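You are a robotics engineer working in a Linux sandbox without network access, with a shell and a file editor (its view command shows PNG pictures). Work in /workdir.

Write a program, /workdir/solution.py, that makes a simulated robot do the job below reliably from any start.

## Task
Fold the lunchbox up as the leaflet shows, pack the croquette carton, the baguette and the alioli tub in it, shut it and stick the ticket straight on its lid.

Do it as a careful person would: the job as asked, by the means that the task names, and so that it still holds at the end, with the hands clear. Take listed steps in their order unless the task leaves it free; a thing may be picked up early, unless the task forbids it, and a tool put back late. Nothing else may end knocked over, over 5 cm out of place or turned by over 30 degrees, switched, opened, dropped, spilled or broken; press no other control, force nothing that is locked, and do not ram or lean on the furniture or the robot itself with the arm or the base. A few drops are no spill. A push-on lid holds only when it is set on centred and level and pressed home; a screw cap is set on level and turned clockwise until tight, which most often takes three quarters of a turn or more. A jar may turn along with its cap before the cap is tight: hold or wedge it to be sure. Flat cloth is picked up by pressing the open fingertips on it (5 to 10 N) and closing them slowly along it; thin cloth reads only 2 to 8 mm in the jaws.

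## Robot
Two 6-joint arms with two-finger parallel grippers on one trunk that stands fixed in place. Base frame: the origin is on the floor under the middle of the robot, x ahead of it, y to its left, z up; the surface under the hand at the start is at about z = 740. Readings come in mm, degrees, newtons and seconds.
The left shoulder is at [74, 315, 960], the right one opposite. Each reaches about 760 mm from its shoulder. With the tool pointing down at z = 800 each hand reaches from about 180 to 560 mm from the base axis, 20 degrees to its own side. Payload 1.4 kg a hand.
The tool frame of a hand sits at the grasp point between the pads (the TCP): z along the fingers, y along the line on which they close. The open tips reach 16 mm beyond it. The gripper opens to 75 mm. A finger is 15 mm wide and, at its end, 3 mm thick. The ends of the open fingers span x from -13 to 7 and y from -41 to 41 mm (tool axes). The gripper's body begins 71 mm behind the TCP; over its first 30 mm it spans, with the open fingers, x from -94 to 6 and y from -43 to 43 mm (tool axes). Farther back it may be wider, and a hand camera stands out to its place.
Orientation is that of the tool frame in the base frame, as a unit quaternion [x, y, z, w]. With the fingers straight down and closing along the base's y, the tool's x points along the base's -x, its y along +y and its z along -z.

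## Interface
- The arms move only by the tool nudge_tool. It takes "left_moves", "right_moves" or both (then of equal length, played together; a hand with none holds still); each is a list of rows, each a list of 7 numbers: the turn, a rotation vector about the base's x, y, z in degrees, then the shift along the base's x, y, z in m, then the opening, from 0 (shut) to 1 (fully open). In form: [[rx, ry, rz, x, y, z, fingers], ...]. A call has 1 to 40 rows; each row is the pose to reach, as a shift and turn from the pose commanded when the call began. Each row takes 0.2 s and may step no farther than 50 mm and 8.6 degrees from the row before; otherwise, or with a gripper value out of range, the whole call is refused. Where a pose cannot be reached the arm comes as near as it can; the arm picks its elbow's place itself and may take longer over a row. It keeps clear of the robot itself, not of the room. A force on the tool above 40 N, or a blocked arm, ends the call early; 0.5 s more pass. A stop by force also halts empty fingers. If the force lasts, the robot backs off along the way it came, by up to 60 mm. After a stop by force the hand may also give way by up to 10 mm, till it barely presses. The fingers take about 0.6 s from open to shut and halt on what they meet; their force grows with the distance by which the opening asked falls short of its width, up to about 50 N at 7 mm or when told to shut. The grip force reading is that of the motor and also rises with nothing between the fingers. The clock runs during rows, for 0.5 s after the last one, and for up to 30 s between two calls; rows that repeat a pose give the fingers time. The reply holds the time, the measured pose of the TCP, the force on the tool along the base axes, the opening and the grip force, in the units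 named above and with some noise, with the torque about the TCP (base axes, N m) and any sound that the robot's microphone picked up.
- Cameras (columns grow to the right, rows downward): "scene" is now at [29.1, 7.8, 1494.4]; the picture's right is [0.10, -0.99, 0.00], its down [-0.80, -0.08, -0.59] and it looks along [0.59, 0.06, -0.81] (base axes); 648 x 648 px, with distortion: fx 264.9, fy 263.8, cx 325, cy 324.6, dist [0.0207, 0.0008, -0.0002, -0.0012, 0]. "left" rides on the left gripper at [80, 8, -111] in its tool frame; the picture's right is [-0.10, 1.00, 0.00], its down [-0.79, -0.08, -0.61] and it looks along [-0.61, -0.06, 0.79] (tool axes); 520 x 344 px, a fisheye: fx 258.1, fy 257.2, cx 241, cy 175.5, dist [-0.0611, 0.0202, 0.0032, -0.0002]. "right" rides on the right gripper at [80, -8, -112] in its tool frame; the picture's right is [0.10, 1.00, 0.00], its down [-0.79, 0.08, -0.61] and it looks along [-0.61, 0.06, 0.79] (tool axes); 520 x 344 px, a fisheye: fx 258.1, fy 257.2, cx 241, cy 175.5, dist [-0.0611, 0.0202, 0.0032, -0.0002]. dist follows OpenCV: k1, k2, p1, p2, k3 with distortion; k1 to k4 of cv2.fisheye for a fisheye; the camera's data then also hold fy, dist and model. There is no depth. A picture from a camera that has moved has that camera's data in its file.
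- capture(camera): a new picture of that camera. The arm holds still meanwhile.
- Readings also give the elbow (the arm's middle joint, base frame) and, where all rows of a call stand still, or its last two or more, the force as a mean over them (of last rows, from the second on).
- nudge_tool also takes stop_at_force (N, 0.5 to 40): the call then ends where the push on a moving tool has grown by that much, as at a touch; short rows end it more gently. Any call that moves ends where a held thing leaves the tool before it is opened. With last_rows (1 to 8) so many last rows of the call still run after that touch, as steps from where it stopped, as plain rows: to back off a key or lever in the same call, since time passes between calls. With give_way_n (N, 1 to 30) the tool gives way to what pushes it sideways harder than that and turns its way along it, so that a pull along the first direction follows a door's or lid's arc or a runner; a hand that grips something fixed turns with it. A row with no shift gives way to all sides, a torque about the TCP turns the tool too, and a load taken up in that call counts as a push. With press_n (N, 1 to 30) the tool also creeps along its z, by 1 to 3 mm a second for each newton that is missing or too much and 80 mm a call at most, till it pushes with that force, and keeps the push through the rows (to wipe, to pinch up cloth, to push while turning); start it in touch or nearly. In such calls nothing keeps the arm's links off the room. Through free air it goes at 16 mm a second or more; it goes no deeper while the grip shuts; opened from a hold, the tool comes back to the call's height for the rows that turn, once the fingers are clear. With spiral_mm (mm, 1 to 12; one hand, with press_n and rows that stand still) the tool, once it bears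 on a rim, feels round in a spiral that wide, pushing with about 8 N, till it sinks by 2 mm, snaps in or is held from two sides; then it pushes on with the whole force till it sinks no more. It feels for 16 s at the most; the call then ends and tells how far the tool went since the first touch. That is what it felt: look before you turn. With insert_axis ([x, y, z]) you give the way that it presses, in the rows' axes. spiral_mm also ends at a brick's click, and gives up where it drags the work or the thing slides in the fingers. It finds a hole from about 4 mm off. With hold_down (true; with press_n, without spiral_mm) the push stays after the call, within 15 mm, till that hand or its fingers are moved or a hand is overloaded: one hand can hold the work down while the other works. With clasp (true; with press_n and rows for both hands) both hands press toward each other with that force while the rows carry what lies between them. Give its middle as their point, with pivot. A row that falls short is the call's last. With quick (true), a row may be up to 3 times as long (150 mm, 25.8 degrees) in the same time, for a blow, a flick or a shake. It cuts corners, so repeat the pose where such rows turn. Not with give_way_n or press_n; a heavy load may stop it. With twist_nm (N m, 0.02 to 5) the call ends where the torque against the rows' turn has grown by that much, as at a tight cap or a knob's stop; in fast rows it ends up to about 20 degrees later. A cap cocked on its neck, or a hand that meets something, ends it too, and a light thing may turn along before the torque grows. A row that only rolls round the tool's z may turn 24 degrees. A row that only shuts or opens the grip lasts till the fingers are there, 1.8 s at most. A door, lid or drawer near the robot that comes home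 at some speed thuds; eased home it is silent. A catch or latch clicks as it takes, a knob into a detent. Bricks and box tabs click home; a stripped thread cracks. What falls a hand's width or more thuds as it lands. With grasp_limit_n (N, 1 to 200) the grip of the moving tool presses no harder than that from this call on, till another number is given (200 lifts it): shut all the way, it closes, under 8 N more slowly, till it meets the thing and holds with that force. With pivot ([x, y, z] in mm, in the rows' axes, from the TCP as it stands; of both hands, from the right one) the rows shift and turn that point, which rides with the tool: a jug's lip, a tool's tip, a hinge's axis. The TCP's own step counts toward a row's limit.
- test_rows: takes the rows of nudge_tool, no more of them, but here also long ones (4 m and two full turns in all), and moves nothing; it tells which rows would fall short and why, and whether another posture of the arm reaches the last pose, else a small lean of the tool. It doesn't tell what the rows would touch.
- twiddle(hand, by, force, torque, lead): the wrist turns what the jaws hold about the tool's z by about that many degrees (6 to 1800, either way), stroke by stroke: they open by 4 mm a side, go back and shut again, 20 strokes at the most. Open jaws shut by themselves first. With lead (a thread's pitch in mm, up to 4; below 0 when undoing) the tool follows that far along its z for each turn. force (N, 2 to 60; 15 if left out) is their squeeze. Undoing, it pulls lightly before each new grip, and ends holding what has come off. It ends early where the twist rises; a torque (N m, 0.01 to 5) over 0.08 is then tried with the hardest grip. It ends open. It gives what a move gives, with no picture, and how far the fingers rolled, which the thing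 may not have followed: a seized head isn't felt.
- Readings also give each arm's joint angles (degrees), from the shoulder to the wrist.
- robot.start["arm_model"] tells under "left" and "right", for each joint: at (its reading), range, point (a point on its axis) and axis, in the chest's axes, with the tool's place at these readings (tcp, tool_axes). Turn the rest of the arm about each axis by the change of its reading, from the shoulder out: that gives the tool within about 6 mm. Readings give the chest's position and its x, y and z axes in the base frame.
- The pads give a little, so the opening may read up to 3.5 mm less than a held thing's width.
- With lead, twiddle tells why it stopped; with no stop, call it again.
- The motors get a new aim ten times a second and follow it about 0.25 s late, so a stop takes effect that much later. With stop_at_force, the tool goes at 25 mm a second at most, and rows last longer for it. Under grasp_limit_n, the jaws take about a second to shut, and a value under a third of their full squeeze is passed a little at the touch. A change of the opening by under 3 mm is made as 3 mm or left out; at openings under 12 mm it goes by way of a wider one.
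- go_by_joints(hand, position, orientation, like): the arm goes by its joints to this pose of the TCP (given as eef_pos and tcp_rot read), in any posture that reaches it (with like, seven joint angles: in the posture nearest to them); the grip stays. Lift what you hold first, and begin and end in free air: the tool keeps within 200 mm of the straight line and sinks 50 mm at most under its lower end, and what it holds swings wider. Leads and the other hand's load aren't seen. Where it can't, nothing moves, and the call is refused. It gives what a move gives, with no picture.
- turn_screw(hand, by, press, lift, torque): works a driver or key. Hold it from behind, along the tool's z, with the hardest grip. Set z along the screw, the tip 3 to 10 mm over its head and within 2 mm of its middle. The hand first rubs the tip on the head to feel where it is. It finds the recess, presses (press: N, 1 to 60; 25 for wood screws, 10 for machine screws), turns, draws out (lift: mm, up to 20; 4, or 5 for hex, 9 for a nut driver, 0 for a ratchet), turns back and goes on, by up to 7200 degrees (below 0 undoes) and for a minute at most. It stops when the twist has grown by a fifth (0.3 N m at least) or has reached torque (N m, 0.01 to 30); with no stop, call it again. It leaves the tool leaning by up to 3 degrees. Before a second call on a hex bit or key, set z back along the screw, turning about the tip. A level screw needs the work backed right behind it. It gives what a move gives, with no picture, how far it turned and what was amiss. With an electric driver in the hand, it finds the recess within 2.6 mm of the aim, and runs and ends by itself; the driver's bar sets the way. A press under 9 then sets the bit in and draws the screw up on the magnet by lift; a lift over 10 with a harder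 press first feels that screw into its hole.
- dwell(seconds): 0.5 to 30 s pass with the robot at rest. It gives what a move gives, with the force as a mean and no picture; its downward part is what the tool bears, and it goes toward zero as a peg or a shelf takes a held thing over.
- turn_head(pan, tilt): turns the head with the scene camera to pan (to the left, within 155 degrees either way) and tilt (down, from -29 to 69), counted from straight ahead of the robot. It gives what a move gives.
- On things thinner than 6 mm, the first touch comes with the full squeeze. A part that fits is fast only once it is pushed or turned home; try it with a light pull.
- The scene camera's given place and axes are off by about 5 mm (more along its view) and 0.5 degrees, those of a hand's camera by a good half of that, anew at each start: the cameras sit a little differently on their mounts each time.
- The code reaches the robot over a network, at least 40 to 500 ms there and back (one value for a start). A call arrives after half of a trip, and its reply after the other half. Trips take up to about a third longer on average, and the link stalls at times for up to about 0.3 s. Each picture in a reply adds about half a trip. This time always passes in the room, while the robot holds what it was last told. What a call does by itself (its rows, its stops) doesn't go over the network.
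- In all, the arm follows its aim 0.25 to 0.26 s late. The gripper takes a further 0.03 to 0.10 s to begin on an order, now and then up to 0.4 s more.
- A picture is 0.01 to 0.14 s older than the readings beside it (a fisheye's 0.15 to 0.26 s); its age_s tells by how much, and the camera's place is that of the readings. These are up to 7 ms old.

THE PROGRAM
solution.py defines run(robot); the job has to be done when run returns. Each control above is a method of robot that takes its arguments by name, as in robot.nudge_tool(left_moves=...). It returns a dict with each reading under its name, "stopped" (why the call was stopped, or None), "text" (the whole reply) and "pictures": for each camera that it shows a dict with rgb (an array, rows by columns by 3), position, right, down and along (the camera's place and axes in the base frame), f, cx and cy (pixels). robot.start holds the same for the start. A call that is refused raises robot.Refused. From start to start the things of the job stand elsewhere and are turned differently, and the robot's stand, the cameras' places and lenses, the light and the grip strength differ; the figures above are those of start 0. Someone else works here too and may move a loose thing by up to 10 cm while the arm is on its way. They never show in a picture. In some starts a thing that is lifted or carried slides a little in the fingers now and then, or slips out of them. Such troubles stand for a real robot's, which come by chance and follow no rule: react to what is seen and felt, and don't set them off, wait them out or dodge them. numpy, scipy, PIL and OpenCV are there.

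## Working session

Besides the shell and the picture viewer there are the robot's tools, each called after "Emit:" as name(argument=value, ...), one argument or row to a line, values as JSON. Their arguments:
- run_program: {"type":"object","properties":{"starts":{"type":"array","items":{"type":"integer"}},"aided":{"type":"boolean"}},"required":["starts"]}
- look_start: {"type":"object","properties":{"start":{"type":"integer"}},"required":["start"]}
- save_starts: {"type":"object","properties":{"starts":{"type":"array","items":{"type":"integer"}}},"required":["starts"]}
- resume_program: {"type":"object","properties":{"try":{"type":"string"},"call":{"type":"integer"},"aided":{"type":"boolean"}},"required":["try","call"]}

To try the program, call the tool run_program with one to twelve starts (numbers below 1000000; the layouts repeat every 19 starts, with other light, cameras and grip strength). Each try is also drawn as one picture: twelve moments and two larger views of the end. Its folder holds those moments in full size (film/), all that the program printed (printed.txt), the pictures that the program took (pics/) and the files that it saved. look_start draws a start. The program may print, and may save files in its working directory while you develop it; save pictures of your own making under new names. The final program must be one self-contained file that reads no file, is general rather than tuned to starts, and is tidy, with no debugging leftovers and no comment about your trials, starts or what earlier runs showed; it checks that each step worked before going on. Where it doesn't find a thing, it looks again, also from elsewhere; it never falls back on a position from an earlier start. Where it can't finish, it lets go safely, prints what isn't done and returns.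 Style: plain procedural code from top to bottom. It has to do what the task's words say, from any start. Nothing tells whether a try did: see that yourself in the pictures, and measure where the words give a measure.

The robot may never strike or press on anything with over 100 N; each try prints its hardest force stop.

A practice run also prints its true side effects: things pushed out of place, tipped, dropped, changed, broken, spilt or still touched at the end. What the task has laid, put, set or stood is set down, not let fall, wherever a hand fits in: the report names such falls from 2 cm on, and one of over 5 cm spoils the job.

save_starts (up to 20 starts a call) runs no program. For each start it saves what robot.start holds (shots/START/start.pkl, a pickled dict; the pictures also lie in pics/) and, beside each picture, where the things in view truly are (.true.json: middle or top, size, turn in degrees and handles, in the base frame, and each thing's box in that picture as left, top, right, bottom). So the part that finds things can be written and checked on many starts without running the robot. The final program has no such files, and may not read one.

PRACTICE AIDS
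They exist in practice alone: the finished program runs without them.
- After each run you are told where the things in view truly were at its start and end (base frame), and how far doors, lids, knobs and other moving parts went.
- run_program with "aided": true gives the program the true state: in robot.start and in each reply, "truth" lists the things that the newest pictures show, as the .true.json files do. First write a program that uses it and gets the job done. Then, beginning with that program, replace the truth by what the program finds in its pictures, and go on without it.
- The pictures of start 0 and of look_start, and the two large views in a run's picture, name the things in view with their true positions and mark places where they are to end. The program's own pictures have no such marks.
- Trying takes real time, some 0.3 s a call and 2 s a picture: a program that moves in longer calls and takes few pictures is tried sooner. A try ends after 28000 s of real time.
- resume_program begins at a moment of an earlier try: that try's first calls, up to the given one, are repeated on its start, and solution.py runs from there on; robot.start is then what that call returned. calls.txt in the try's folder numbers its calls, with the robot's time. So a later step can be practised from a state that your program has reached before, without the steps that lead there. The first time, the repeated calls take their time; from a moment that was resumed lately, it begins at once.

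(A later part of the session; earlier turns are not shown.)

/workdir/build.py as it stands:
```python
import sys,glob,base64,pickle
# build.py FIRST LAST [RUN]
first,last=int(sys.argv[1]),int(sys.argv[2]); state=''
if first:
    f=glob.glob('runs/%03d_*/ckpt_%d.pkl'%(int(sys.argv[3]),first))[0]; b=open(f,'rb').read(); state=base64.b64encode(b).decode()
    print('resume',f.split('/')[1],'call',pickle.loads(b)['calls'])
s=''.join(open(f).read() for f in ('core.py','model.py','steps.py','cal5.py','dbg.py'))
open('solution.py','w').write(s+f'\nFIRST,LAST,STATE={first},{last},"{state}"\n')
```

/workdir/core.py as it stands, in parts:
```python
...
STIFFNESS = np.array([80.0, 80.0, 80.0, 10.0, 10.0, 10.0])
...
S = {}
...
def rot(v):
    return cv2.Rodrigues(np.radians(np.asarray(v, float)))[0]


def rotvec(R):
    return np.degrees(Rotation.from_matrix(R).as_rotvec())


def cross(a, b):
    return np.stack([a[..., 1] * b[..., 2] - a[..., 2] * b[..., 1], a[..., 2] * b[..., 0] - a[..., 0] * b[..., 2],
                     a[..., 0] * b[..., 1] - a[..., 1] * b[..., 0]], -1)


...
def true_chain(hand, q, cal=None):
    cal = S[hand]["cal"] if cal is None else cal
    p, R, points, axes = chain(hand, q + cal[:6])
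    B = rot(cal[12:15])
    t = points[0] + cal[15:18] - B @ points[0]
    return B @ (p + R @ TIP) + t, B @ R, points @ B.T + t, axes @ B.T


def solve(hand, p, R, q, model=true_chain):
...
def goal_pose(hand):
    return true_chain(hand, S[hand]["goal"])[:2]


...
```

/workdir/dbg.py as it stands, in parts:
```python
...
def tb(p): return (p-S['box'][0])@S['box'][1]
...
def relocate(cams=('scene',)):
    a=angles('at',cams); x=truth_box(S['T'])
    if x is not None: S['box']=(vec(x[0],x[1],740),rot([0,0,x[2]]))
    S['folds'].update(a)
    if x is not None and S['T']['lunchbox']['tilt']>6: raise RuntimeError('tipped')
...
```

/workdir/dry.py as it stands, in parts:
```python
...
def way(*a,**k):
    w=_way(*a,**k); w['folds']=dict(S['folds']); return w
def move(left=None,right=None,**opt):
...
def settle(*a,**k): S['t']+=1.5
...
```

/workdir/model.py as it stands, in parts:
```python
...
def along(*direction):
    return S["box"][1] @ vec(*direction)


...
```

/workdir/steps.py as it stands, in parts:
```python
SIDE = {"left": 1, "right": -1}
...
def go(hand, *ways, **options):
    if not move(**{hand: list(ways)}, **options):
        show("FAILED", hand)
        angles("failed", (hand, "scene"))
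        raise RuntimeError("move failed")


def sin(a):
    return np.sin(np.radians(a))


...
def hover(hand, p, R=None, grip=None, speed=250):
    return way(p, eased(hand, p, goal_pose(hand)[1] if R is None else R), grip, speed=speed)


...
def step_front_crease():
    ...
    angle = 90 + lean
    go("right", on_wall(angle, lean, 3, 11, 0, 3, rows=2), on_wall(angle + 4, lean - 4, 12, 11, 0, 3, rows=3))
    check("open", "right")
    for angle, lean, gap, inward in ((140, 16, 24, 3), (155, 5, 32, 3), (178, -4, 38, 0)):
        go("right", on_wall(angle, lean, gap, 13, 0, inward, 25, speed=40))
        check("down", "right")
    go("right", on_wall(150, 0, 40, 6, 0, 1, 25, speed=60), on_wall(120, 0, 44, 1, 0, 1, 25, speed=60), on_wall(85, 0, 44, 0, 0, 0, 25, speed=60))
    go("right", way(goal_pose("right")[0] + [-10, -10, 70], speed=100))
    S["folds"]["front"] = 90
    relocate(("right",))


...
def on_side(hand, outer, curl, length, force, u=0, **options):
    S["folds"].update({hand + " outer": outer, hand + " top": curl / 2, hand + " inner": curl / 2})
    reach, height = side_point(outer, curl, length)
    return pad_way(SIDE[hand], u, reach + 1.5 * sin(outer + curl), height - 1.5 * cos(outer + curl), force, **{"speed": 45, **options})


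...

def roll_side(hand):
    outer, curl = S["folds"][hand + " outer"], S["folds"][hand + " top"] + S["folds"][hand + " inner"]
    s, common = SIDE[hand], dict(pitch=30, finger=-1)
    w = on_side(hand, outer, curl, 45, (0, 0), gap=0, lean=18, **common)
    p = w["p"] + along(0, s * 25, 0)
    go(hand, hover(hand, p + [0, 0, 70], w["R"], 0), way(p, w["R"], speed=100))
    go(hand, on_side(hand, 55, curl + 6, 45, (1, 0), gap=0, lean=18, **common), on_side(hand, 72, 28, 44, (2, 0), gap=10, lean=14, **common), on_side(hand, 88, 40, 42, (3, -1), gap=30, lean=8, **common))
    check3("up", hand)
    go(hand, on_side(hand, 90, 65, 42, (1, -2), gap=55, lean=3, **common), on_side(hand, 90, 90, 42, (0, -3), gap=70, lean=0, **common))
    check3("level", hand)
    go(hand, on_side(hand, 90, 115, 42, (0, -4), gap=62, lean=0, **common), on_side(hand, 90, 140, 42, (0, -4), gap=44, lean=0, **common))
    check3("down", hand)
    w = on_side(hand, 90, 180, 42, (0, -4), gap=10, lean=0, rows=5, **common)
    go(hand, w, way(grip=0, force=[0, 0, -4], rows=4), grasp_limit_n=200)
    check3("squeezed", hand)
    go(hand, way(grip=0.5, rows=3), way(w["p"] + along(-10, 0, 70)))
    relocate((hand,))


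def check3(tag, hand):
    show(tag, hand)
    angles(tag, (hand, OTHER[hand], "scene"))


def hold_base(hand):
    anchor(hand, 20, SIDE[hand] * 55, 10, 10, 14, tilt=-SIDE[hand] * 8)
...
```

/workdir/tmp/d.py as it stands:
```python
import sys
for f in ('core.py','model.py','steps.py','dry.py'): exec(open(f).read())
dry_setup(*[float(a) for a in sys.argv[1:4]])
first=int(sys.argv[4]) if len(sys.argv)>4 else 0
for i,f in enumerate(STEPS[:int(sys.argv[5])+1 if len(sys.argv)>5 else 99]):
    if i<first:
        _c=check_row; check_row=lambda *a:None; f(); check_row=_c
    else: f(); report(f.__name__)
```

```bash
cd /workdir && python3 - <<'E'
s=open('steps.py').read()
s=s.replace('''    S["folds"]["front"] = 90
    relocate(("right",))''','''    S["folds"]["front"] = 79
    relocate(("right",))''')
open('steps.py','w').write(s)
E
python3 tmp/d.py 337 2 -2 7 7; python3 build.py 7 8 47
```

```text
lean 41.99812602448183 radius 41.998605659700004 box [368.   0. 740.]
== step_hold_walls t=298 l:[ 33  -9 102 -21  93  30]..[ 46  27 141  44 121  36] r:[ 25  -3  63 -31  91  23]..[ 45  50 143  71 124  32]
     left PLATE 3 cam [-16.  99. 110.]
     left left front ear 0 finger [ 9. 99. 25.]
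     left left back ear 0 finger [ 9. 99. 25.]
     right right front ear 5 finger [ 32. -99.  35.]
     right right back ear 0 finger [ 69. -99.  45.]
resume 047_start5 call 201
```

Emit:
resume_program(
  try="047_start5",
  call=201,
  aided=true,
)

```text
start 5: the program crashed; ended at 326 s after 61 calls; force stops 0; side effects: menu box left front ear is still touched; menu box left back ear is still touched; menu box right inner is still touched; picture: runs/049_start5/film.png
truly, at the start (base frame, mm): lunchbox middle [352.0, 15.0, 741.0], turned -94.0 degrees; croquette carton middle [649.0, 225.0, 756.0], turned -86.0 degrees; lunchbox inside top [356.0, 14.0, 743.0], turned -94.0 degrees; baguette middle [661.0, 354.0, 755.0], turned 151.0 degrees; alioli tub middle [465.0, 390.0, 762.0], turned 42.0 degrees; ticket middle [598.0, -298.0, 815.0], turned -98.0 degrees; lunchbox left inner wall middle [365.0, 218.0, 741.0], turned to 0.0 degrees (shut 90.0, open 0.0); lunchbox right front ear middle [252.0, -107.0, 741.0], turned to -0.0 degrees (shut 90.0, open 0.0); lunchbox left wall top middle [363.0, 184.0, 741.0], turned to 0.0 degrees (shut 90.0, open 0.0); lunchbox left outer wall middle [361.0, 149.0, 741.0], turned to 0.0 degrees (shut 90.0, open 0.0); lunchbox front wall middle [260.0, 21.0, 741.0], turned to 0.0 degrees (shut 90.0, open 0.0); lunchbox right outer wall middle [343.0, -120.0, 741.0], turned to 0.0 degrees (shut 90.0, open 0.0); lunchbox right wall top middle [341.0, -155.0, 741.0], turned to 0.0 degrees (shut 90.0, open 0.0); lunchbox left back ear middle [452.0, 136.0, 741.0], turned to 0.0 degrees (shut 90.0, open 0.0); lunchbox left front ear middle [269.0, 148.0, 741.0], turned to -0.0 degrees (shut 90.0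, open 0.0); lunchbox right inner wall middle [339.0, -189.0, 741.0], turned to 0.0 degrees (shut 90.0, open 0.0)
truly, at the end (base frame, mm): lunchbox middle [387.0, 1.0, 741.0], turned -90.0 degrees; croquette carton middle [649.0, 225.0, 756.0], turned -86.0 degrees; lunchbox inside top [391.0, 1.0, 743.0], turned -90.0 degrees; baguette middle [661.0, 354.0, 755.0], turned 151.0 degrees; alioli tub middle [465.0, 390.0, 762.0], turned 42.0 degrees; ticket middle [598.0, -298.0, 815.0], turned -98.0 degrees; lunchbox right inner wall middle [388.0, -123.0, 837.0], turned to 0.1 degrees (shut 90.0, open 0.0); lunchbox left outer wall middle [386.0, 129.0, 761.0], turned to 38.2 degrees (shut 90.0, open 0.0); lunchbox left front ear middle [349.0, 100.0, 774.0], turned to 91.6 degrees (shut 90.0, open 0.0); lunchbox left back ear middle [421.0, 100.0, 772.0], turned to 91.4 degrees (shut 90.0, open 0.0); lunchbox right wall top middle [388.0, -128.0, 803.0], turned to 31.1 degrees (shut 90.0, open 0.0); lunchbox left wall top middle [386.0, 156.0, 783.0], turned to 8.0 degrees (shut 90.0, open 0.0); lunchbox right front ear middle [350.0, -102.0, 774.0], turned to 85.6 degrees (shut 90.0, open 0.0); lunchbox right outer wall middle [388.0, -115.0, 771.0], turned to 66.2 degrees (shut 90.0, open 0.0); lunchbox right lid wing middle [452.0, -114.0, 865.0], turned to 0.0 degrees (shut 90.0, open 0.0); lunchbox left inner wall middle [386.0, 179.0, 808.0], turned to 1.3 degrees (shut 90.0, open 0.0)
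truly, parts that move: lunchbox left inner wall turns from 90 (shut) to 0 (open) degrees: 0 at the start, 0 to 1.4 on the way, 1.3 at the end; lunchbox right front ear turns from 90 (shut) to 0 (open) degrees: -0 at the start, -0 to 89.3 on the way, 85.6 at the end; lunchbox left wall top turns from 90 (shut) to 0 (open) degrees: 0 at the start, 0 to 8.1 on the way, 8 at the end; lunchbox left outer wall turns from 90 (shut) to 0 (open) degrees: 0 at the start, 0 to 40.6 on the way, 38.2 at the end; lunchbox front wall turns from 90 (shut) to 0 (open) degrees: 0 at the start, 0 to 85.7 on the way, 85.7 at the end; lunchbox right outer wall turns from 90 (shut) to 0 (open) degrees: 0 at the start, 0 to 88.1 on the way, 66.2 at the end; lunchbox right wall top turns from 90 (shut) to 0 (open) degrees: 0 at the start, 0 to 57 on the way, 31.1 at the end; lunchbox left back ear turns from 90 (shut) to 0 (open) degrees: 0 at the start, 0 to 91.5 on the way, 91.4 at the end
  3.4] rot 1.3 F [-3.  1.  6.] M [  6. -14.  -2.] gap 3.0
  ## drag #233 [384.   -1.3  -1.1]  LFE=92 LI=1 LO=38 LT=8 RBE=87 RFE=86 RI=1 RO=39 RT=8
tight t=307 l tip [16.2 98.5 14.1] err [ 4.2 -0.8  3.1] rot 1.0 F [-2. -1.  7.] M [20.  3. -9.] gap 2.4
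  ## tight #237 [384.   -1.3  -1.1]  LFE=92 LI=1 LO=38 LT=8 RBE=87 RFE=86 RI=1 RO=39 RT=8
alone t=310 l tip [16.1 98.4 14.1] err [ 4.1 -0.9  3.1] rot 1.0 F [-1.  1.  7.] M [ 8.  6. -8.] gap 2.1
  ## alone #241 [384.2  -1.3  -1.1]  back=89 front=86 LBE=91 LFE=92 LI=1 LO=38 LT=8 RI=1
===== 8 step_right_roll call 241
  ## at #242 [384.2  -1.3  -1.1]  back=89 front=86 LBE=91 LFE=92 LI=1 LO=38 LT=8 RI=1
up t=316 r tip [  5.3 -70.5 113.2] err [ 5.3 23.  10.2] rot 5.6 F [-2. -2.  2.] M [ 3. -3.  6.] gap 30.0
  ## up #247 [386.7   0.3   0.2]  LBE=92 LFE=92 LI=1 LO=38 LT=8 RFE=89 RI=12 RO=88 RT=36
level t=318 r tip [ -8.6 -99.4  60.3] err [ -8.6  -8.  -10.6] rot 2.3 F [-0. -1.  2.] M [5. 5. 0.] gap 70.2
  ## level #251 [387.    0.3   0. ]  LBE=92 LFE=92 LI=1 LO=38 LT=8 RBE=90 RFE=86 RI=3 RO=63 RT=19
down t=320 r tip [  -9.5 -122.1   42.1] err [ -9.5 -31.4   6.4] rot 7.5 F [-5. -4. 19.] M [-18.  34. -11.] gap 45.0
  ## down #255 [386.7   0.7   0.2]  LBE=92 LFE=92 LI=1 LO=38 LT=8 RBE=90 RFE=82 RI=3 RO=46 RT=46
squeezed t=323 r tip [  -9.  -123.7   41.1] err [ -9.  -23.8  18.5] rot 7.4 F [-8. -0. 31.] M [-87.  69. -19.] gap 42.3
  ## squeezed #259 [386.7   0.7   0.2]  LBE=91 LFE=92 LI=1 LO=38 LT=8 RBE=90 RFE=81 RI=-9 RO=46 RT=57
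   >> 325.9 stopped in row 6 (right hand): the held thing left the tool; the commanded pose is now the measured one
FAILED t=326 r tip [  -5.5 -104.7   92.9] err [0. 0. 0.] rot 0.0 F [-0. -1. -1.] M [-2. -3.  1.] gap 36.3
  ## failed #262 [387.    0.7   0.5]  LBE=91 LFE=92 LI=1 LO=38 LT=8 RFE=86 RO=66 RT=31
Traceback (most recent call last):
  File "solution.py", line 770, in run
    STEPS[i]()
    ~~~~~~~~^^
  File "solution.py", line 705, in step_right_roll
    roll_side("right")
    ~~~~~~~~~^^^^^^^^^
  File "solution.py", line 641, in roll_side
    go(hand, way(grip=0.5, rows=3), way(w["p"] + along(-10, 0, 70)))
    ~~^^^^^^^^^^^^^^^^^^^^^^^^^^^^^^^^^^^^^^^^^^^^^^^^^^^^^^^^^^^^^^
  File "solution.py", line 305, in go
    raise RuntimeError("move failed")
RuntimeError: move failed
```

```bash
cd /workdir && cut -c1-200 runs/049_start5/printed.txt | head -24; python3 tmp/sheet.py 49 srl 14 38 4
```

```text
===== 7 step_hold_walls call 201
  ## at #202 [377.   -1.3   1.6]  back=35 front=79 LBE=90 LFE=88 LI=1 LO=41 LT=8 RI=1 RT=8
gripped t=289 r tip [  70.4 -100.9   48.4] err [-0.9 -1.6  3.4] rot 0.4 F [-1. -2.  0.] M [-2. -2. -4.] gap 2.1
  ## gripped #210 [377.4  -4.1   1.3] tilt 1 back=35 LI=1 LT=8 RBE=90 RFE=86 RI=1 RO=39 RT=8
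held t=293 r tip [  28.9 -100.7   33.9] err [-3.2 -1.4 -1.1] rot 0.8 F [-2. -1.  9.] M [ 5.  6. -3.] gap 2.1
  ## held #212 [377.8  -4.    1.1]  back=89 front=79 LI=1 RBE=90 RFE=86 RI=1 RO=39 RT=8
light t=300 l tip [  5.2 101.8  24.6] err [-3.7  2.5 -0.2] rot 0.7 F [-1. -0.  1.] M [4. 1. 4.] gap 2.7
  ## light #221 [378.   -4.    1.1]  LBE=86 LFE=86 LI=1 LO=38 LT=8 RBE=90 RFE=86 RI=1 RO=39 RT=8
drag t=302 l tip [10.8 99.7 23.4] err [0.9 0.4 2.2] rot 0.8 F [-5.  3.  5.] M [  7. -15.  -1.] gap 3.0
  ## drag #225 [381.7  -2.3  -0.2]  LBE=90 LFE=90 LI=1 LO=38 LT=8 RBE=88 RFE=86 RI=1 RO=39 RT=8
drag t=304 l tip [14.8 98.1 20.1] err [ 3.6 -1.2  3.9] rot 0.9 F [-3.  1.  5.] M [  7. -12.   0.] gap 3.0
  ## drag #229 [384.   -1.3  -1.1]  LFE=92 LI=1 LO=38 LT=8 RBE=87 RFE=86 RI=1 RO=39 RT=8
drag t=305 l tip [16.6 98.  14.4] err [ 4.6 -1.3  3.4] rot 1.3 F [-3.  1.  6.] M [  6. -14.  -2.] gap 3.0
  ## drag #233 [384.   -1.3  -1.1]  LFE=92 LI=1 LO=38 LT=8 RBE=87 RFE=86 RI=1 RO=39 RT=8
tight t=307 l tip [16.2 98.5 14.1] err [ 4.2 -0.8  3.1] rot 1.0 F [-2. -1.  7.] M [20.  3. -9.] gap 2.4
  ## tight #237 [384.   -1.3  -1.1]  LFE=92 LI=1 LO=38 LT=8 RBE=87 RFE=86 RI=1 RO=39 RT=8
alone t=310 l tip [16.1 98.4 14.1] err [ 4.1 -0.9  3.1] rot 1.0 F [-1.  1.  7.] M [ 8.  6. -8.] gap 2.1
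  ## alone #241 [384.2  -1.3  -1.1]  back=89 front=86 LBE=91 LFE=92 LI=1 LO=38 LT=8 RI=1
===== 8 step_right_roll call 241
  ## at #242 [384.2  -1.3  -1.1]  back=89 front=86 LBE=91 LFE=92 LI=1 LO=38 LT=8 RI=1
up t=316 r tip [  5.3 -70.5 113.2] err [ 5.3 23.  10.2] rot 5.6 F [-2. -2.  2.] M [ 3. -3.  6.] gap 30.0
  ## up #247 [386.7   0.3   0.2]  LBE=92 LFE=92 LI=1 LO=38 LT=8 RFE=89 RI=12 RO=88 RT=36
level t=318 r tip [ -8.6 -99.4  60.3] err [ -8.6  -8.  -10.6] rot 2.3 F [-0. -1.  2.] M [5. 5. 0.] gap 70.2
  ## level #251 [387.    0.3   0. ]  LBE=92 LFE=92 LI=1 LO=38 LT=8 RBE=90 RFE=86 RI=3 RO=63 RT=19
36 pics
```

View /workdir/tmp/a.png

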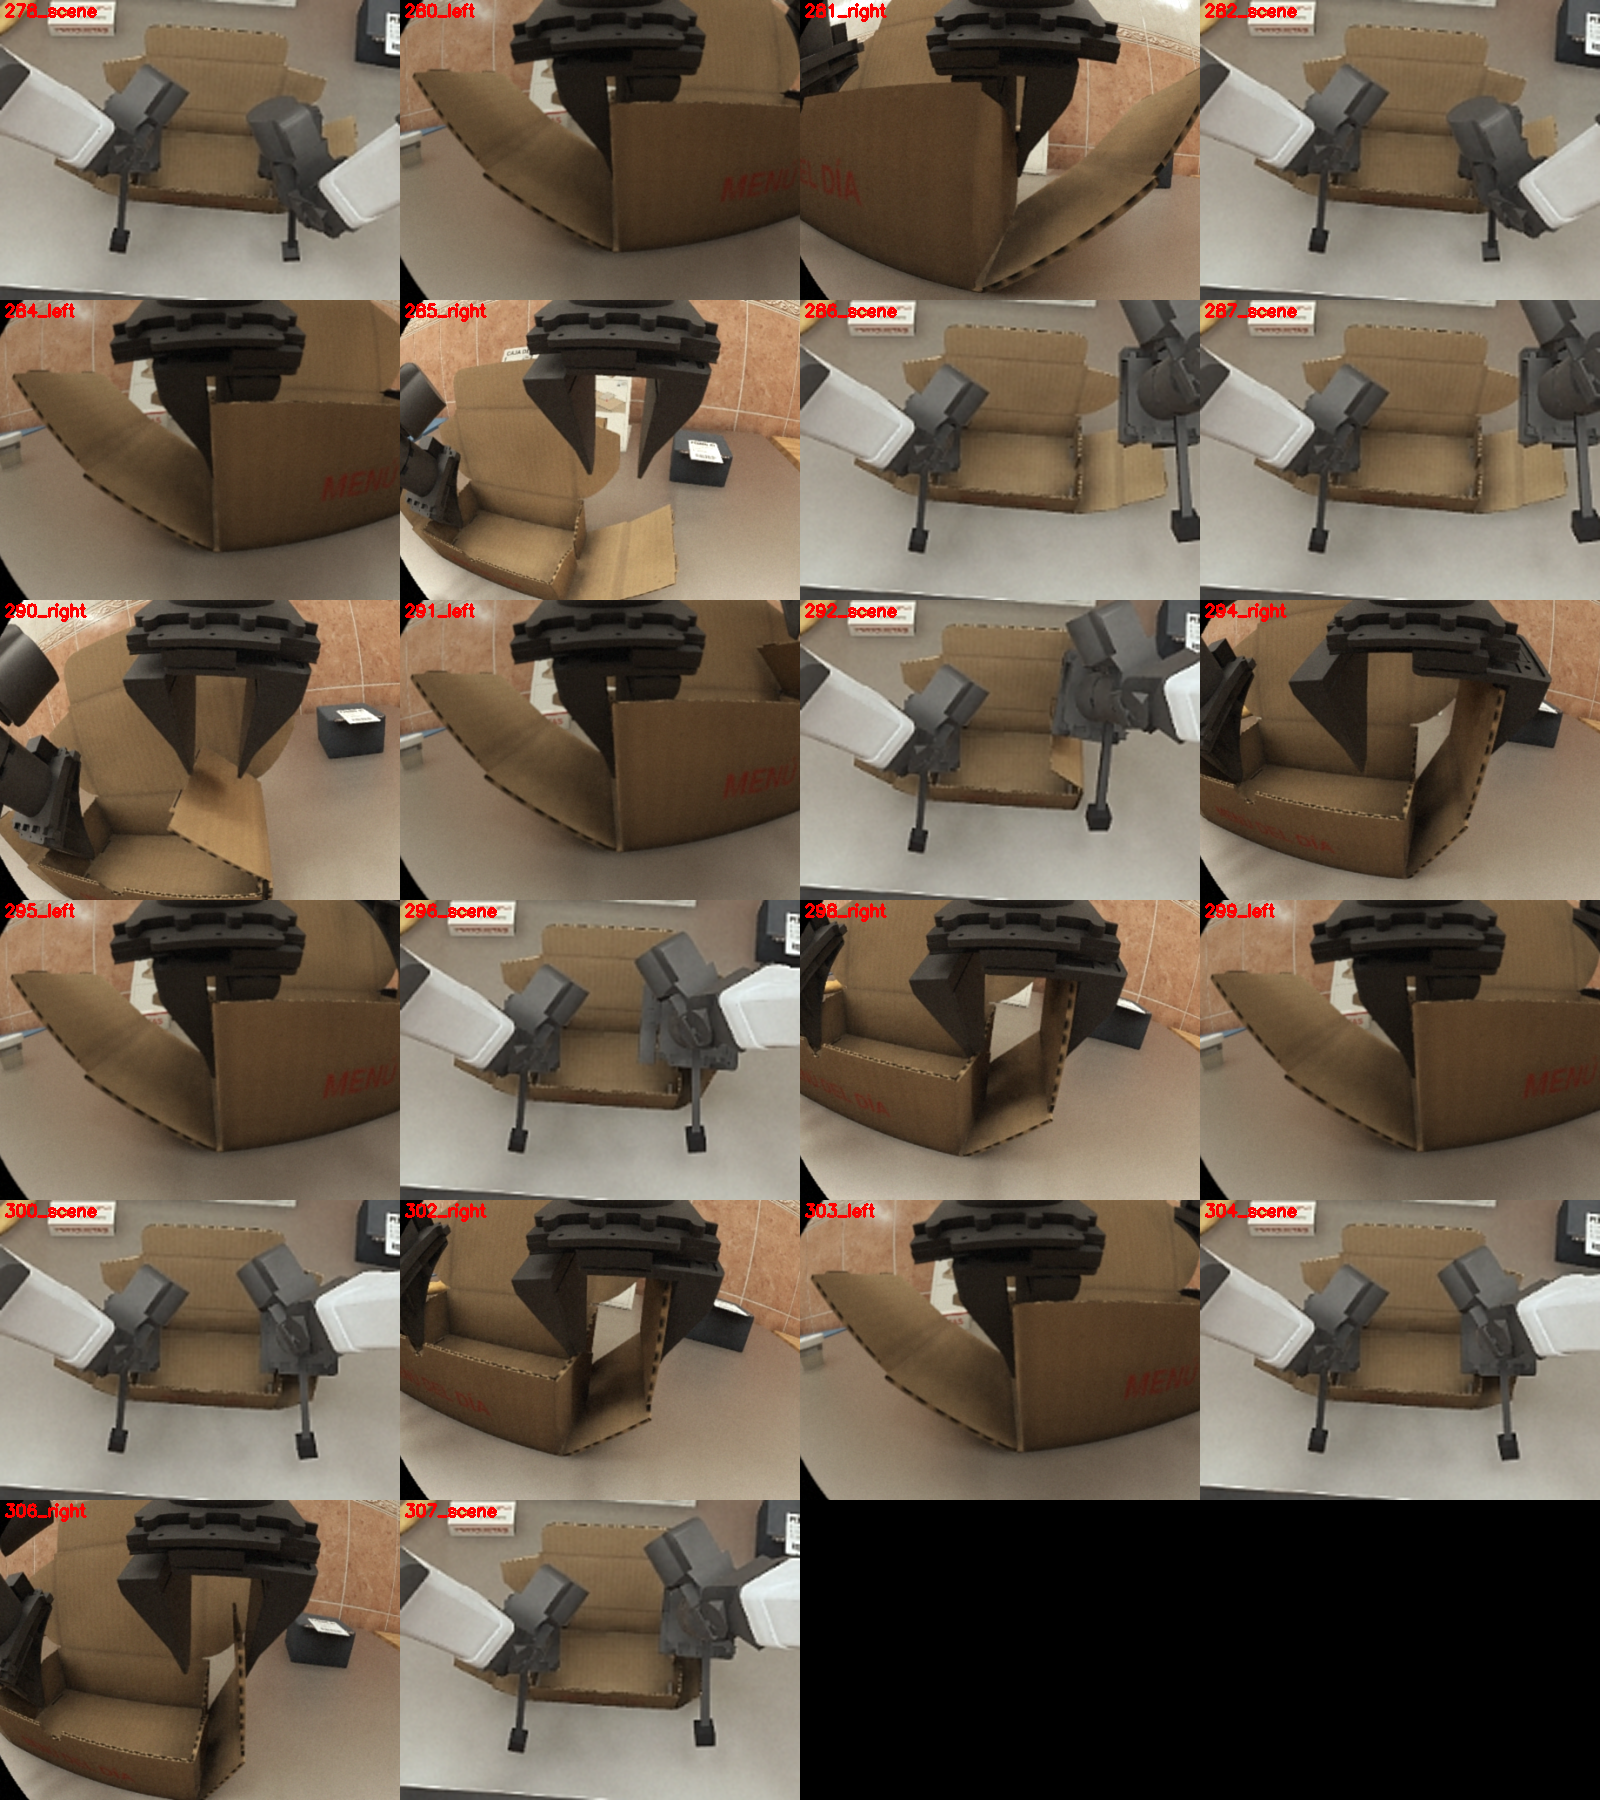

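```bash
cd /workdir
python3 - <<'E'
s=open('steps.py').read()
s=s.replace('''def sin(a):''','''def follow(hand, *ways, limit=5.0, stride=12.0, **options):
    """Goes along the ways in short calls, and after each adds the push that it takes to keep the fingertip on them."""
    arm = S[hand]
    extra = arm.get("extra", np.zeros(3)) * np.any(arm["force"])
    for w in ways:
        (p0, R0), grip0, force0 = goal_pose(hand), arm["grip"], arm["force"][:3] - extra
        turn, force1 = rotvec(w["R"] @ R0.T), np.zeros(3) if w["force"] is None else w["force"]
        n = int(np.ceil(max(1, (np.linalg.norm(w["p"] - p0) + 38 * abs(w["grip"] - grip0)) / stride)))
        for k in np.arange(1, n + 1) / n:
            part = dict(w, p=p0 + (w["p"] - p0) * k, R=rot(turn * k) @ R0, grip=grip0 + (w["grip"] - grip0) * k, force=force0 + (force1 - force0) * k + extra)
            go(hand, part, dict(part, rows=1), **options)
            p, _, points, axes = true_chain(hand, arm["q"])
            levers = cross(axes, p - points)
            extra = extra + 0.7 * np.linalg.solve(levers.T @ (levers / STIFFNESS[:, None]) / 1000, part["p"] - p)
            extra *= min(1, limit / max(np.linalg.norm(extra), 1e-6))
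            arm["extra"] = extra
            if S.get("verbose"):
                print("      f", tb(p), (p - part["p"]) @ S["box"][1], (arm["force"][:3]) @ S["box"][1], S["last"][hand + "_finger_gap"])


def sin(a):''',1)
a=s.index('def roll_side'); b=s.index('def check3')
s=s[:a]+'''def roll_side(hand):
    outer, curl = S["folds"][hand + " outer"], S["folds"][hand + " top"] + S["folds"][hand + " inner"]
    s, common = SIDE[hand], dict(pitch=30, finger=-1)
    w = on_side(hand, outer, curl, 26, (0, 0), gap=0, lean=18, **common)
    p = w["p"] + along(0, s * 42, 0)
    go(hand, hover(hand, p + [0, 0, 70], w["R"], 0), way(p, w["R"], speed=100))
    settle(hand)
    S["verbose"] = True
    follow(hand, on_side(hand, 55, curl + 6, 28, (1, 0), gap=0, lean=18, **common), on_side(hand, 72, 28, 30, (1.5, 0), gap=0, lean=14, **common), on_side(hand, 88, 40, 32, (2, -1), gap=20, lean=8, **common))
    check3("up", hand)
    follow(hand, on_side(hand, 90, 65, 33, (1, -2), gap=45, lean=3, **common), on_side(hand, 90, 90, 34, (0, -3), gap=60, lean=0, **common))
    check3("level", hand)
    follow(hand, on_side(hand, 90, 115, 35, (0, -4), gap=54, lean=0, **common), on_side(hand, 90, 140, 36, (0, -4), gap=38, lean=0, **common))
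    check3("down", hand)
    follow(hand, on_side(hand, 90, 160, 38, (0, -4), gap=24, lean=0, **common))
    check3("near", hand)
    w = on_side(hand, 90, 180, 40, (0, -4), gap=10, lean=0, rows=5, **common)
    go(hand, w, way(grip=0, force=[0, 0, -4], rows=4), grasp_limit_n=200)
    check3("squeezed", hand)
    move(**{hand: [way(grip=0.5, rows=3)]})
    go(hand, way(w["p"] + along(-10, 0, 70), grip=0.5))
    relocate((hand,))


'''+s[b:]
open('steps.py','w').write(s)
d=open('dry.py').read()
if 'def tb' not in d: open('dry.py','a').write("def tb(p): return p\nprint=(lambda P:lambda *a,**k:None if str(a[0]).startswith('      f') else P(*a,**k))(print)\n")
E
python3 tmp/d.py 337 2 -2 8 9; python3 build.py 8 9 49
```

```text
lean 41.99812602448183 radius 41.998605659700004 box [368.   0. 740.]
== step_right_roll t=341 r:[  6  -7 124  -3  78  15]..[ 39  24 145  32 108  35] l:[ 32  -3 120  -7 103  30]..[ 41  27 132  41 112  35]
     left left front ear 0 finger [12. 99. 11.]
     left left back ear 0 finger [12. 99. 11.]
     left left outer 2 finger [12. 99. 11.]
     right right front ear 0 finger [  -0. -100.   25.]
     right right back ear 0 finger [  -0. -100.   25.]
     right right outer 0 finger [ -0. -98.  27.]
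     right right top 0 finger [ -0. -95.  29.]
     right right inner 0 finger [  -0. -162.   82.]
== step_left_roll t=388 r:[ 38  12 123   9 107  35]..[ 39  22 127  23 107  36] l:[  6  -7 124  -3  78  15]..[ 39  24 145  32 108  35]
     left left front ear 0 finger [ -0. 100.  25.]
     left left back ear 0 finger [ -0. 100.  25.]
     left left outer 0 finger [-0. 98. 27.]
     left left top 0 finger [-0. 95. 29.]
     left left inner 0 finger [ -0. 162.  82.]
     right right front ear 0 finger [  -5. -100.   38.]
     right right outer 2 finger [  -5. -100.   38.]
     right right top 0 finger [  -5. -100.   38.]
     right right inner 2 finger [  -5. -100.   38.]
resume 049_start5 call 241
```

Emit:
resume_program(
  try="049_start5",
  call=241,
  aided=true,
)

```text
start 5: the program ran to its end; ended at 394 s after 102 calls; force stops 0; side effects: none; picture: runs/050_start5/film.png
truly, at the start (base frame, mm): lunchbox middle [352.0, 15.0, 741.0], turned -94.0 degrees; croquette carton middle [649.0, 225.0, 756.0], turned -86.0 degrees; lunchbox inside top [356.0, 14.0, 743.0], turned -94.0 degrees; baguette middle [661.0, 354.0, 755.0], turned 151.0 degrees; alioli tub middle [465.0, 390.0, 762.0], turned 42.0 degrees; ticket middle [598.0, -298.0, 815.0], turned -98.0 degrees; lunchbox left inner wall middle [365.0, 218.0, 741.0], turned to 0.0 degrees (shut 90.0, open 0.0); lunchbox right front ear middle [252.0, -107.0, 741.0], turned to -0.0 degrees (shut 90.0, open 0.0); lunchbox left wall top middle [363.0, 184.0, 741.0], turned to 0.0 degrees (shut 90.0, open 0.0); lunchbox left outer wall middle [361.0, 149.0, 741.0], turned to 0.0 degrees (shut 90.0, open 0.0); lunchbox front wall middle [260.0, 21.0, 741.0], turned to 0.0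 degrees (shut 90.0, open 0.0); lunchbox right outer wall middle [343.0, -120.0, 741.0], turned to 0.0 degrees (shut 90.0, open 0.0); lunchbox right wall top middle [341.0, -155.0, 741.0], turned to 0.0 degrees (shut 90.0, open 0.0); lunchbox left back ear middle [452.0, 136.0, 741.0], turned to 0.0 degrees (shut 90.0, open 0.0); lunchbox left front ear middle [269.0, 148.0, 741.0], turned to -0.0 degrees (shut 90.0, open 0.0); lunchbox right inner wall middle [339.0, -189.0, 741.0], turned to 0.0 degrees (shut 90.0, open 0.0)
truly, at the end (base frame, mm): lunchbox middle [391.0, 82.0, 742.0], turned -89.0 degrees; croquette carton middle [649.0, 225.0, 756.0], turned -86.0 degrees; lunchbox inside top [395.0, 82.0, 743.0], turned -89.0 degrees; baguette middle [661.0, 354.0, 755.0], turned 151.0 degrees; alioli tub middle [465.0, 390.0, 762.0], turned 42.0 degrees; ticket middle [598.0, -298.0, 815.0], turned -98.0 degrees; lunchbox right inner wall middle [393.0, -83.0, 791.0], turned to 40.5 degrees (shut 90.0, open 0.0); lunchbox front wall middle [322.0, 81.0, 772.0], turned to 76.5 degrees (shut 90.0, open 0.0); lunchbox right front ear middle [349.0, -29.0, 777.0], turned to 66.8 degrees (shut 90.0, open 0.0); lunchbox left front ear middle [348.0, 183.0, 777.0], turned to 87.6 degrees (shut 90.0, open 0.0); lunchbox right wall top middle [393.0, -85.0, 757.0], turned to 44.4 degrees (shut 90.0, open 0.0); lunchbox right outer wall middle [393.0, -52.0, 748.0], turned to 11.5 degrees (shut 90.0, open 0.0); lunchbox left outer wall middle [389.0, 211.0, 760.0], turned to 35.3 degrees (shut 90.0, open 0.0); lunchbox left back ear middle [459.0, 183.0, 782.0], turned to 90.6 degrees (shut 90.0, open 0.0); lunchbox right back ear middle [461.0, -19.0, 782.0], turned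 to 84.8 degrees (shut 90.0, open 0.0); lunchbox left wall top middle [389.0, 239.0, 780.0], turned to 7.6 degrees (shut 90.0, open 0.0)
truly, parts that move: lunchbox left inner wall turns from 90 (shut) to 0 (open) degrees: 0 at the start, 0 to 1.4 on the way, 1 at the end; lunchbox right front ear turns from 90 (shut) to 0 (open) degrees: -0 at the start, -0 to 90.2 on the way, 66.8 at the end; lunchbox left wall top turns from 90 (shut) to 0 (open) degrees: 0 at the start, 0 to 8.1 on the way, 7.6 at the end; lunchbox left outer wall turns from 90 (shut) to 0 (open) degrees: 0 at the start, 0 to 40.6 on the way, 35.3 at the end; lunchbox front wall turns from 90 (shut) to 0 (open) degrees: 0 at the start, 0 to 85.9 on the way, 76.5 at the end; lunchbox right outer wall turns from 90 (shut) to 0 (open) degrees: 0 at the start, 0 to 90.4 on the way, 11.5 at the end; lunchbox right wall top turns from 90 (shut) to 0 (open) degrees: 0 at the start, 0 to 99.1 on the way, 44.4 at the end; lunchbox left back ear turns from 90 (shut) to 0 (open) degrees: 0 at the start, 0 to 92 on the way, 90.6 at the end
] [-1.1  0.8  2.4] 0.0
      f [ -0.  152.6  85. ] [-0.  -0.9  0. ] [-0.6  0.4  1.6] 0.0
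      f [  1.1 143.7  89.1] [ 1.1 -1.3  0.9] [-0.6  0.3  1.6] 0.0
      f [  0.6 134.5  92. ] [ 0.6 -1.9  0.5] [-0.8  0.5  1.8] 0.0
      f [ -0.5 128.4  95. ] [-0.5  0.4  0.2] [-1.1  0.8  2.2] 0.0
      f [  1.2 117.9 100.9] [ 1.2 -1.5  2.8] [-0.9  0.5  1.9] 0.0
      f [ -0.2 109.5 102.4] [-0.2 -1.7  5.1] [-0.7  0.3  1.2] 6.0
      f [ -3.3 102.9  92. ] [-3.3 -0.1 -4.6] [ 0.9 -0.6 -2.4] 12.9
      f [-0.6 93.3 96.4] [-0.6 -1.4  0.6] [ 0.5 -0.2 -1.2] 20.1
up t=374 l tip [-0.6 93.3 96.4] err [-0.6 -1.4  0.6] rot 0.9 F [-1.  2.  0.] M [-5. -5. -7.] gap 20.1
  ## up #314 [391.4  82.2   0.9]  back=38 front=76 LBE=91 LFE=88 LO=35 RBE=85 RFE=67 RI=51 RT=39
      f [-1.5 97.7 90.1] [-1.5  3.6 -1.9] [ 0.6  0.1 -1.6] 27.9
      f [-2.3 99.7 84.5] [-2.3  6.3 -3.8] [ 0.7  0.1 -1.9] 36.9
      f [-0.9 94.5 83.9] [-0.9  1.8 -0.6] [ 0.5  0.  -1.5] 45.0
      f [ -5.5 102.   73.6] [-5.5  8.4 -4.1] [ 0.5  0.4 -2. ] 51.9
      f [ -7.5 102.   63.9] [-7.5  7.6 -7. ] [ 0.8  0.1 -2.3] 60.0
level t=379 l tip [ -7.5 102.   63.9] err [-7.5  7.6 -7. ] rot 2.4 F [-2.  1.  1.] M [ 3.  4. -1.] gap 60.0
  ## level #322 [391.4  82.2   0.9]  back=38 front=76 LBE=91 LFE=88 LO=35 LT=8 RBE=85 RFE=67 RI=52 RT=38
      f [-3.8 98.5 60.6] [-3.8  5.3 -2.2] [ 0.7 -0.1 -2. ] 57.0
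      f [ 5.3 89.1 59.3] [ 5.3 -3.1  4.5] [ 0.9 -0.8 -1.7] 54.0
      f [ 4.2 89.  50.3] [ 4.2 -2.8  2.7] [ 0.9 -0.8 -2.1] 45.9
      f [-2.7 92.1 36. ] [-2.7  0.6 -4.3] [ 0.5 -0.6 -2.8] 38.1
down t=384 l tip [-2.7 92.1 36. ] err [-2.7  0.6 -4.3] rot 1.2 F [1. 1. 2.] M [ 5. -2.  2.] gap 38.1
  ## down #329 [391.4  82.2   0.9]  back=38 front=76 LBE=91 LFE=88 LO=35 LT=8 RBE=85 RFE=67 RI=52 RT=38
      f [-1.4 91.5 35.8] [-1.4 -1.3  0.4] [ 0.3 -0.5 -1.8] 30.9
      f [-0.9 91.8 33.8] [-0.9 -2.3  3.2] [ 0.4 -0.2 -1.3] 24.0
near t=386 l tip [-0.9 91.8 33.8] err [-0.9 -2.3  3.2] rot 0.7 F [-0.  0.  1.] M [2. 2. 1.] gap 24.0
  ## near #334 [391.4  82.2   0.9]  back=38 front=76 LBE=91 LFE=88 LO=35 LT=8 RBE=85 RFE=67 RI=52 RT=38
squeezed t=389 l tip [-17.5 107.3  13.6] err [-17.5   7.4 -11. ] rot 3.7 F [ 0. -0.  1.] M [-4. -8. -2.] gap 0.0
  ## squeezed #338 [391.4  82.2   0.9]  back=38 front=76 LBE=91 LFE=88 LO=35 LT=8 RBE=85 RFE=67 RI=52 RT=38
  ## at #341 [391.4  82.2   0.9]  back=38 front=76 LBE=91 LFE=88 LO=35 RBE=85 RFE=67 RI=52 RT=38
  ## at #343 [391.4  82.    0.9]  front=76 LBE=91 LFE=88 LO=35 LT=8 RBE=85 RFE=67 RI=40 RO=12 RT=44
```

```bash
cd /workdir && cut -c1-170 runs/050_start5/printed.txt | head -52; python3 tmp/sheet.py 50 r 0 12 3; cp tmp/a.png tmp/b.png;  python3 tmp/sheet.py 50 sl 0 16 4
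```

```text
===== 8 step_right_roll call 241
  ## at #242 [384.2  -1.3  -1.1]  back=89 front=86 LBE=91 LFE=92 LI=1 LO=38 LT=8 RI=1
      f [   0.4 -208.6   67.3] [ 0.4 -2.5 -1.4] [0.  0.2 0. ] 0.0
      f [   3.3 -202.6   72.9] [ 3.3 -7.1  0.9] [-0.4  0.5  0.8] 0.0
      f [   4.8 -182.1   78.3] [4.8 3.  3.1] [-0.   2.2 -0.5] 0.0
      f [   6.  -169.8   84.1] [6.  4.7 5.6] [-0.7  1.7 -0.1] 0.0
      f [   6.2 -159.7   87.8] [6.2 4.3 6.1] [-1.   1.4 -0.6] 0.0
      f [   5.9 -151.1   90.3] [5.9 2.4 5.3] [-1.   1.3 -1.5] 0.0
      f [   5.8 -139.9   94.2] [5.8 5.1 5.9] [-1.   1.5 -1.7] 0.0
      f [ -17.9 -136.7   81.4] [-17.9  -0.2 -10.1] [-1.2  1.2 -2.6] 0.0
      f [  -7.7 -130.2   89.7] [-7.7 -2.2 -5.1] [-0.4  0.3 -0.8] 0.0
      f [  -1.2 -118.9   98.1] [-1.2  0.6 -0. ] [-0.   0.4 -0.4] 0.0
      f [  -1.  -111.5   97.5] [-1.  -0.4  0.2] [ 0.1  0.6 -0.8] 6.0
      f [  -0.7 -102.4   96.5] [-0.7  0.5 -0.1] [ 0.5  0.9 -1.8] 12.9
      f [ -1.2 -98.   94.7] [-1.2 -3.3 -1.1] [ 0.7  1.  -2.2] 19.8
up t=330 r tip [ -1.2 -98.   94.7] err [-1.2 -3.3 -1.1] rot 0.5 F [-2. -3.  0.] M [ 2. -3.  6.] gap 19.8
  ## up #263 [386.3   1.3  -0.2]  LBE=92 LFE=92 LO=38 LT=8 RBE=90 RFE=90 RI=8 RO=90 RT=18
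      f [  -0.1 -100.6   89.2] [-0.1 -6.6 -2.8] [ 0.8  0.8 -2.7] 28.5
      f [  -0.4 -100.3   88.4] [-0.4 -6.9  0.2] [ 0.3  1.2 -2.4] 36.3
      f [ -0.5 -96.   81. ] [-0.5 -3.2 -3.5] [ 0.7  2.  -3.8] 45.0
      f [ -1.  -94.8  75.4] [-1.  -1.2 -2.2] [ 0.3  1.5 -3.5] 51.9
      f [ -1.6 -94.1  69.8] [-1.6  0.3 -1.1] [-0.3  1.  -2.4] 60.0
level t=335 r tip [ -1.6 -94.1  69.8] err [-1.6  0.3 -1.1] rot 0.8 F [-0. -3.  3.] M [-0.  3.  0.] gap 60.0
  ## level #271 [386.3   2.   -0.2]  LBE=92 LFE=92 LO=38 LT=8 RBE=90 RFE=90 RI=11 RO=90 RT=79
      f [ -2.1 -92.6  62.8] [-2.1  0.6 -0.1] [-0.3  0.9 -2.8] 57.0
      f [ -2.2 -91.3  54.9] [-2.2  0.8  0.1] [ 0.2  0.8 -3.6] 53.7
      f [ -1.3 -86.1  46.7] [-1.3  5.7 -0.8] [ 0.4  0.8 -3.8] 45.9
      f [  0.4 -85.2  41. ] [0.4 6.3 0.6] [ 0.6 -0.  -3.3] 38.1
down t=340 r tip [  0.4 -85.2  41. ] err [0.4 6.3 0.6] rot 1.8 F [0. 2. 4.] M [5. 3. 1.] gap 38.1
  ## down #278 [386.3   1.7  -0.2]  LBE=92 LFE=92 LI=1 LO=38 LT=8 RBE=90 RFE=90 RI=35 RO=90 RT=99
      f [  0.4 -92.1  34.9] [ 0.4  0.7 -0.5] [ 0.6 -0.4 -3. ] 30.6
      f [  0.5 -92.9  30.5] [ 0.5  1.2 -0.1] [ 0.4 -0.9 -2.3] 24.0
near t=343 r tip [  0.5 -92.9  30.5] err [ 0.5  1.2 -0.1] rot 0.4 F [-2.  2.  4.] M [11. -1. -3.] gap 24.0
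  ## near #283 [386.9   1.    0. ]  front=86 LBE=92 LFE=92 LI=1 LO=38 LT=8 RFE=90 RI=61 RO=90 RT=99
squeezed t=345 r tip [ -0.6 -93.2  29.8] err [-0.6  6.7  5.2] rot 1.8 F [-4. -3. 14.] M [56.  3. 10.] gap 17.4
  ## squeezed #287 [386.9   0.7  -0. ]  front=86 LBE=91 LFE=92 LI=1 LO=38 LT=8 RFE=89 RI=81 RO=89 RT=85
  ## at #290 [387.7   0.    0.2]  LBE=91 LFE=91 LI=1 LO=38 LT=8 RFE=87 RI=42 RO=52 RT=57
===== 9 step_left_roll call 291
  ## at #292 [381.9  12.7   0.6]  front=75 LBE=91 LFE=88 LI=1 LO=36 LT=8 RFE=86 RI=41 RO=51 RT=57
      f [ -1.9 208.8  63. ] [-1.9 -0.9 -1.4] [ 0.  -0.2  0. ] 0.0
      f [  1.  197.3  68.7] [ 1.  -1.1  0.1] [-0.2  0.   0.7] 0.0
      f [  0.2 185.6  72.3] [ 0.2 -1.6 -0.4] [-0.6  0.2  1.4] 0.0
      f [ -0.4 174.   77.1] [-0.4 -2.   0.3] [-1.1  0.6  2.3] 0.0
      f [ -0.9 164.3  81.6] [-0.9 -0.5  0.7] [-1.1  0.8  2.4] 0.0
      f [ -0.  152.6  85. ] [-0.  -0.9  0. ] [-0.6  0.4  1.6] 0.0
      f [  1.1 143.7  89.1] [ 1.1 -1.3  0.9] [-0.6  0.3  1.6] 0.0
      f [  0.6 134.5  92. ] [ 0.6 -1.9  0.5] [-0.8  0.5  1.8] 0.0
      f [ -0.5 128.4  95. ] [-0.5  0.4  0.2] [-1.1  0.8  2.2] 0.0
      f [  1.2 117.9 100.9] [ 1.2 -1.5  2.8] [-0.9  0.5  1.9] 0.0
      f [ -0.2 109.5 102.4] [-0.2 -1.7  5.1] [-0.7  0.3  1.2] 6.0
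      f [ -3.3 102.9  92. ] [-3.3 -0.1 -4.6] [ 0.9 -0.6 -2.4] 12.9
      f [-0.6 93.3 96.4] [-0.6 -1.4  0.6] [ 0.5 -0.2 -1.2] 20.1
11 pics
25 pics
```

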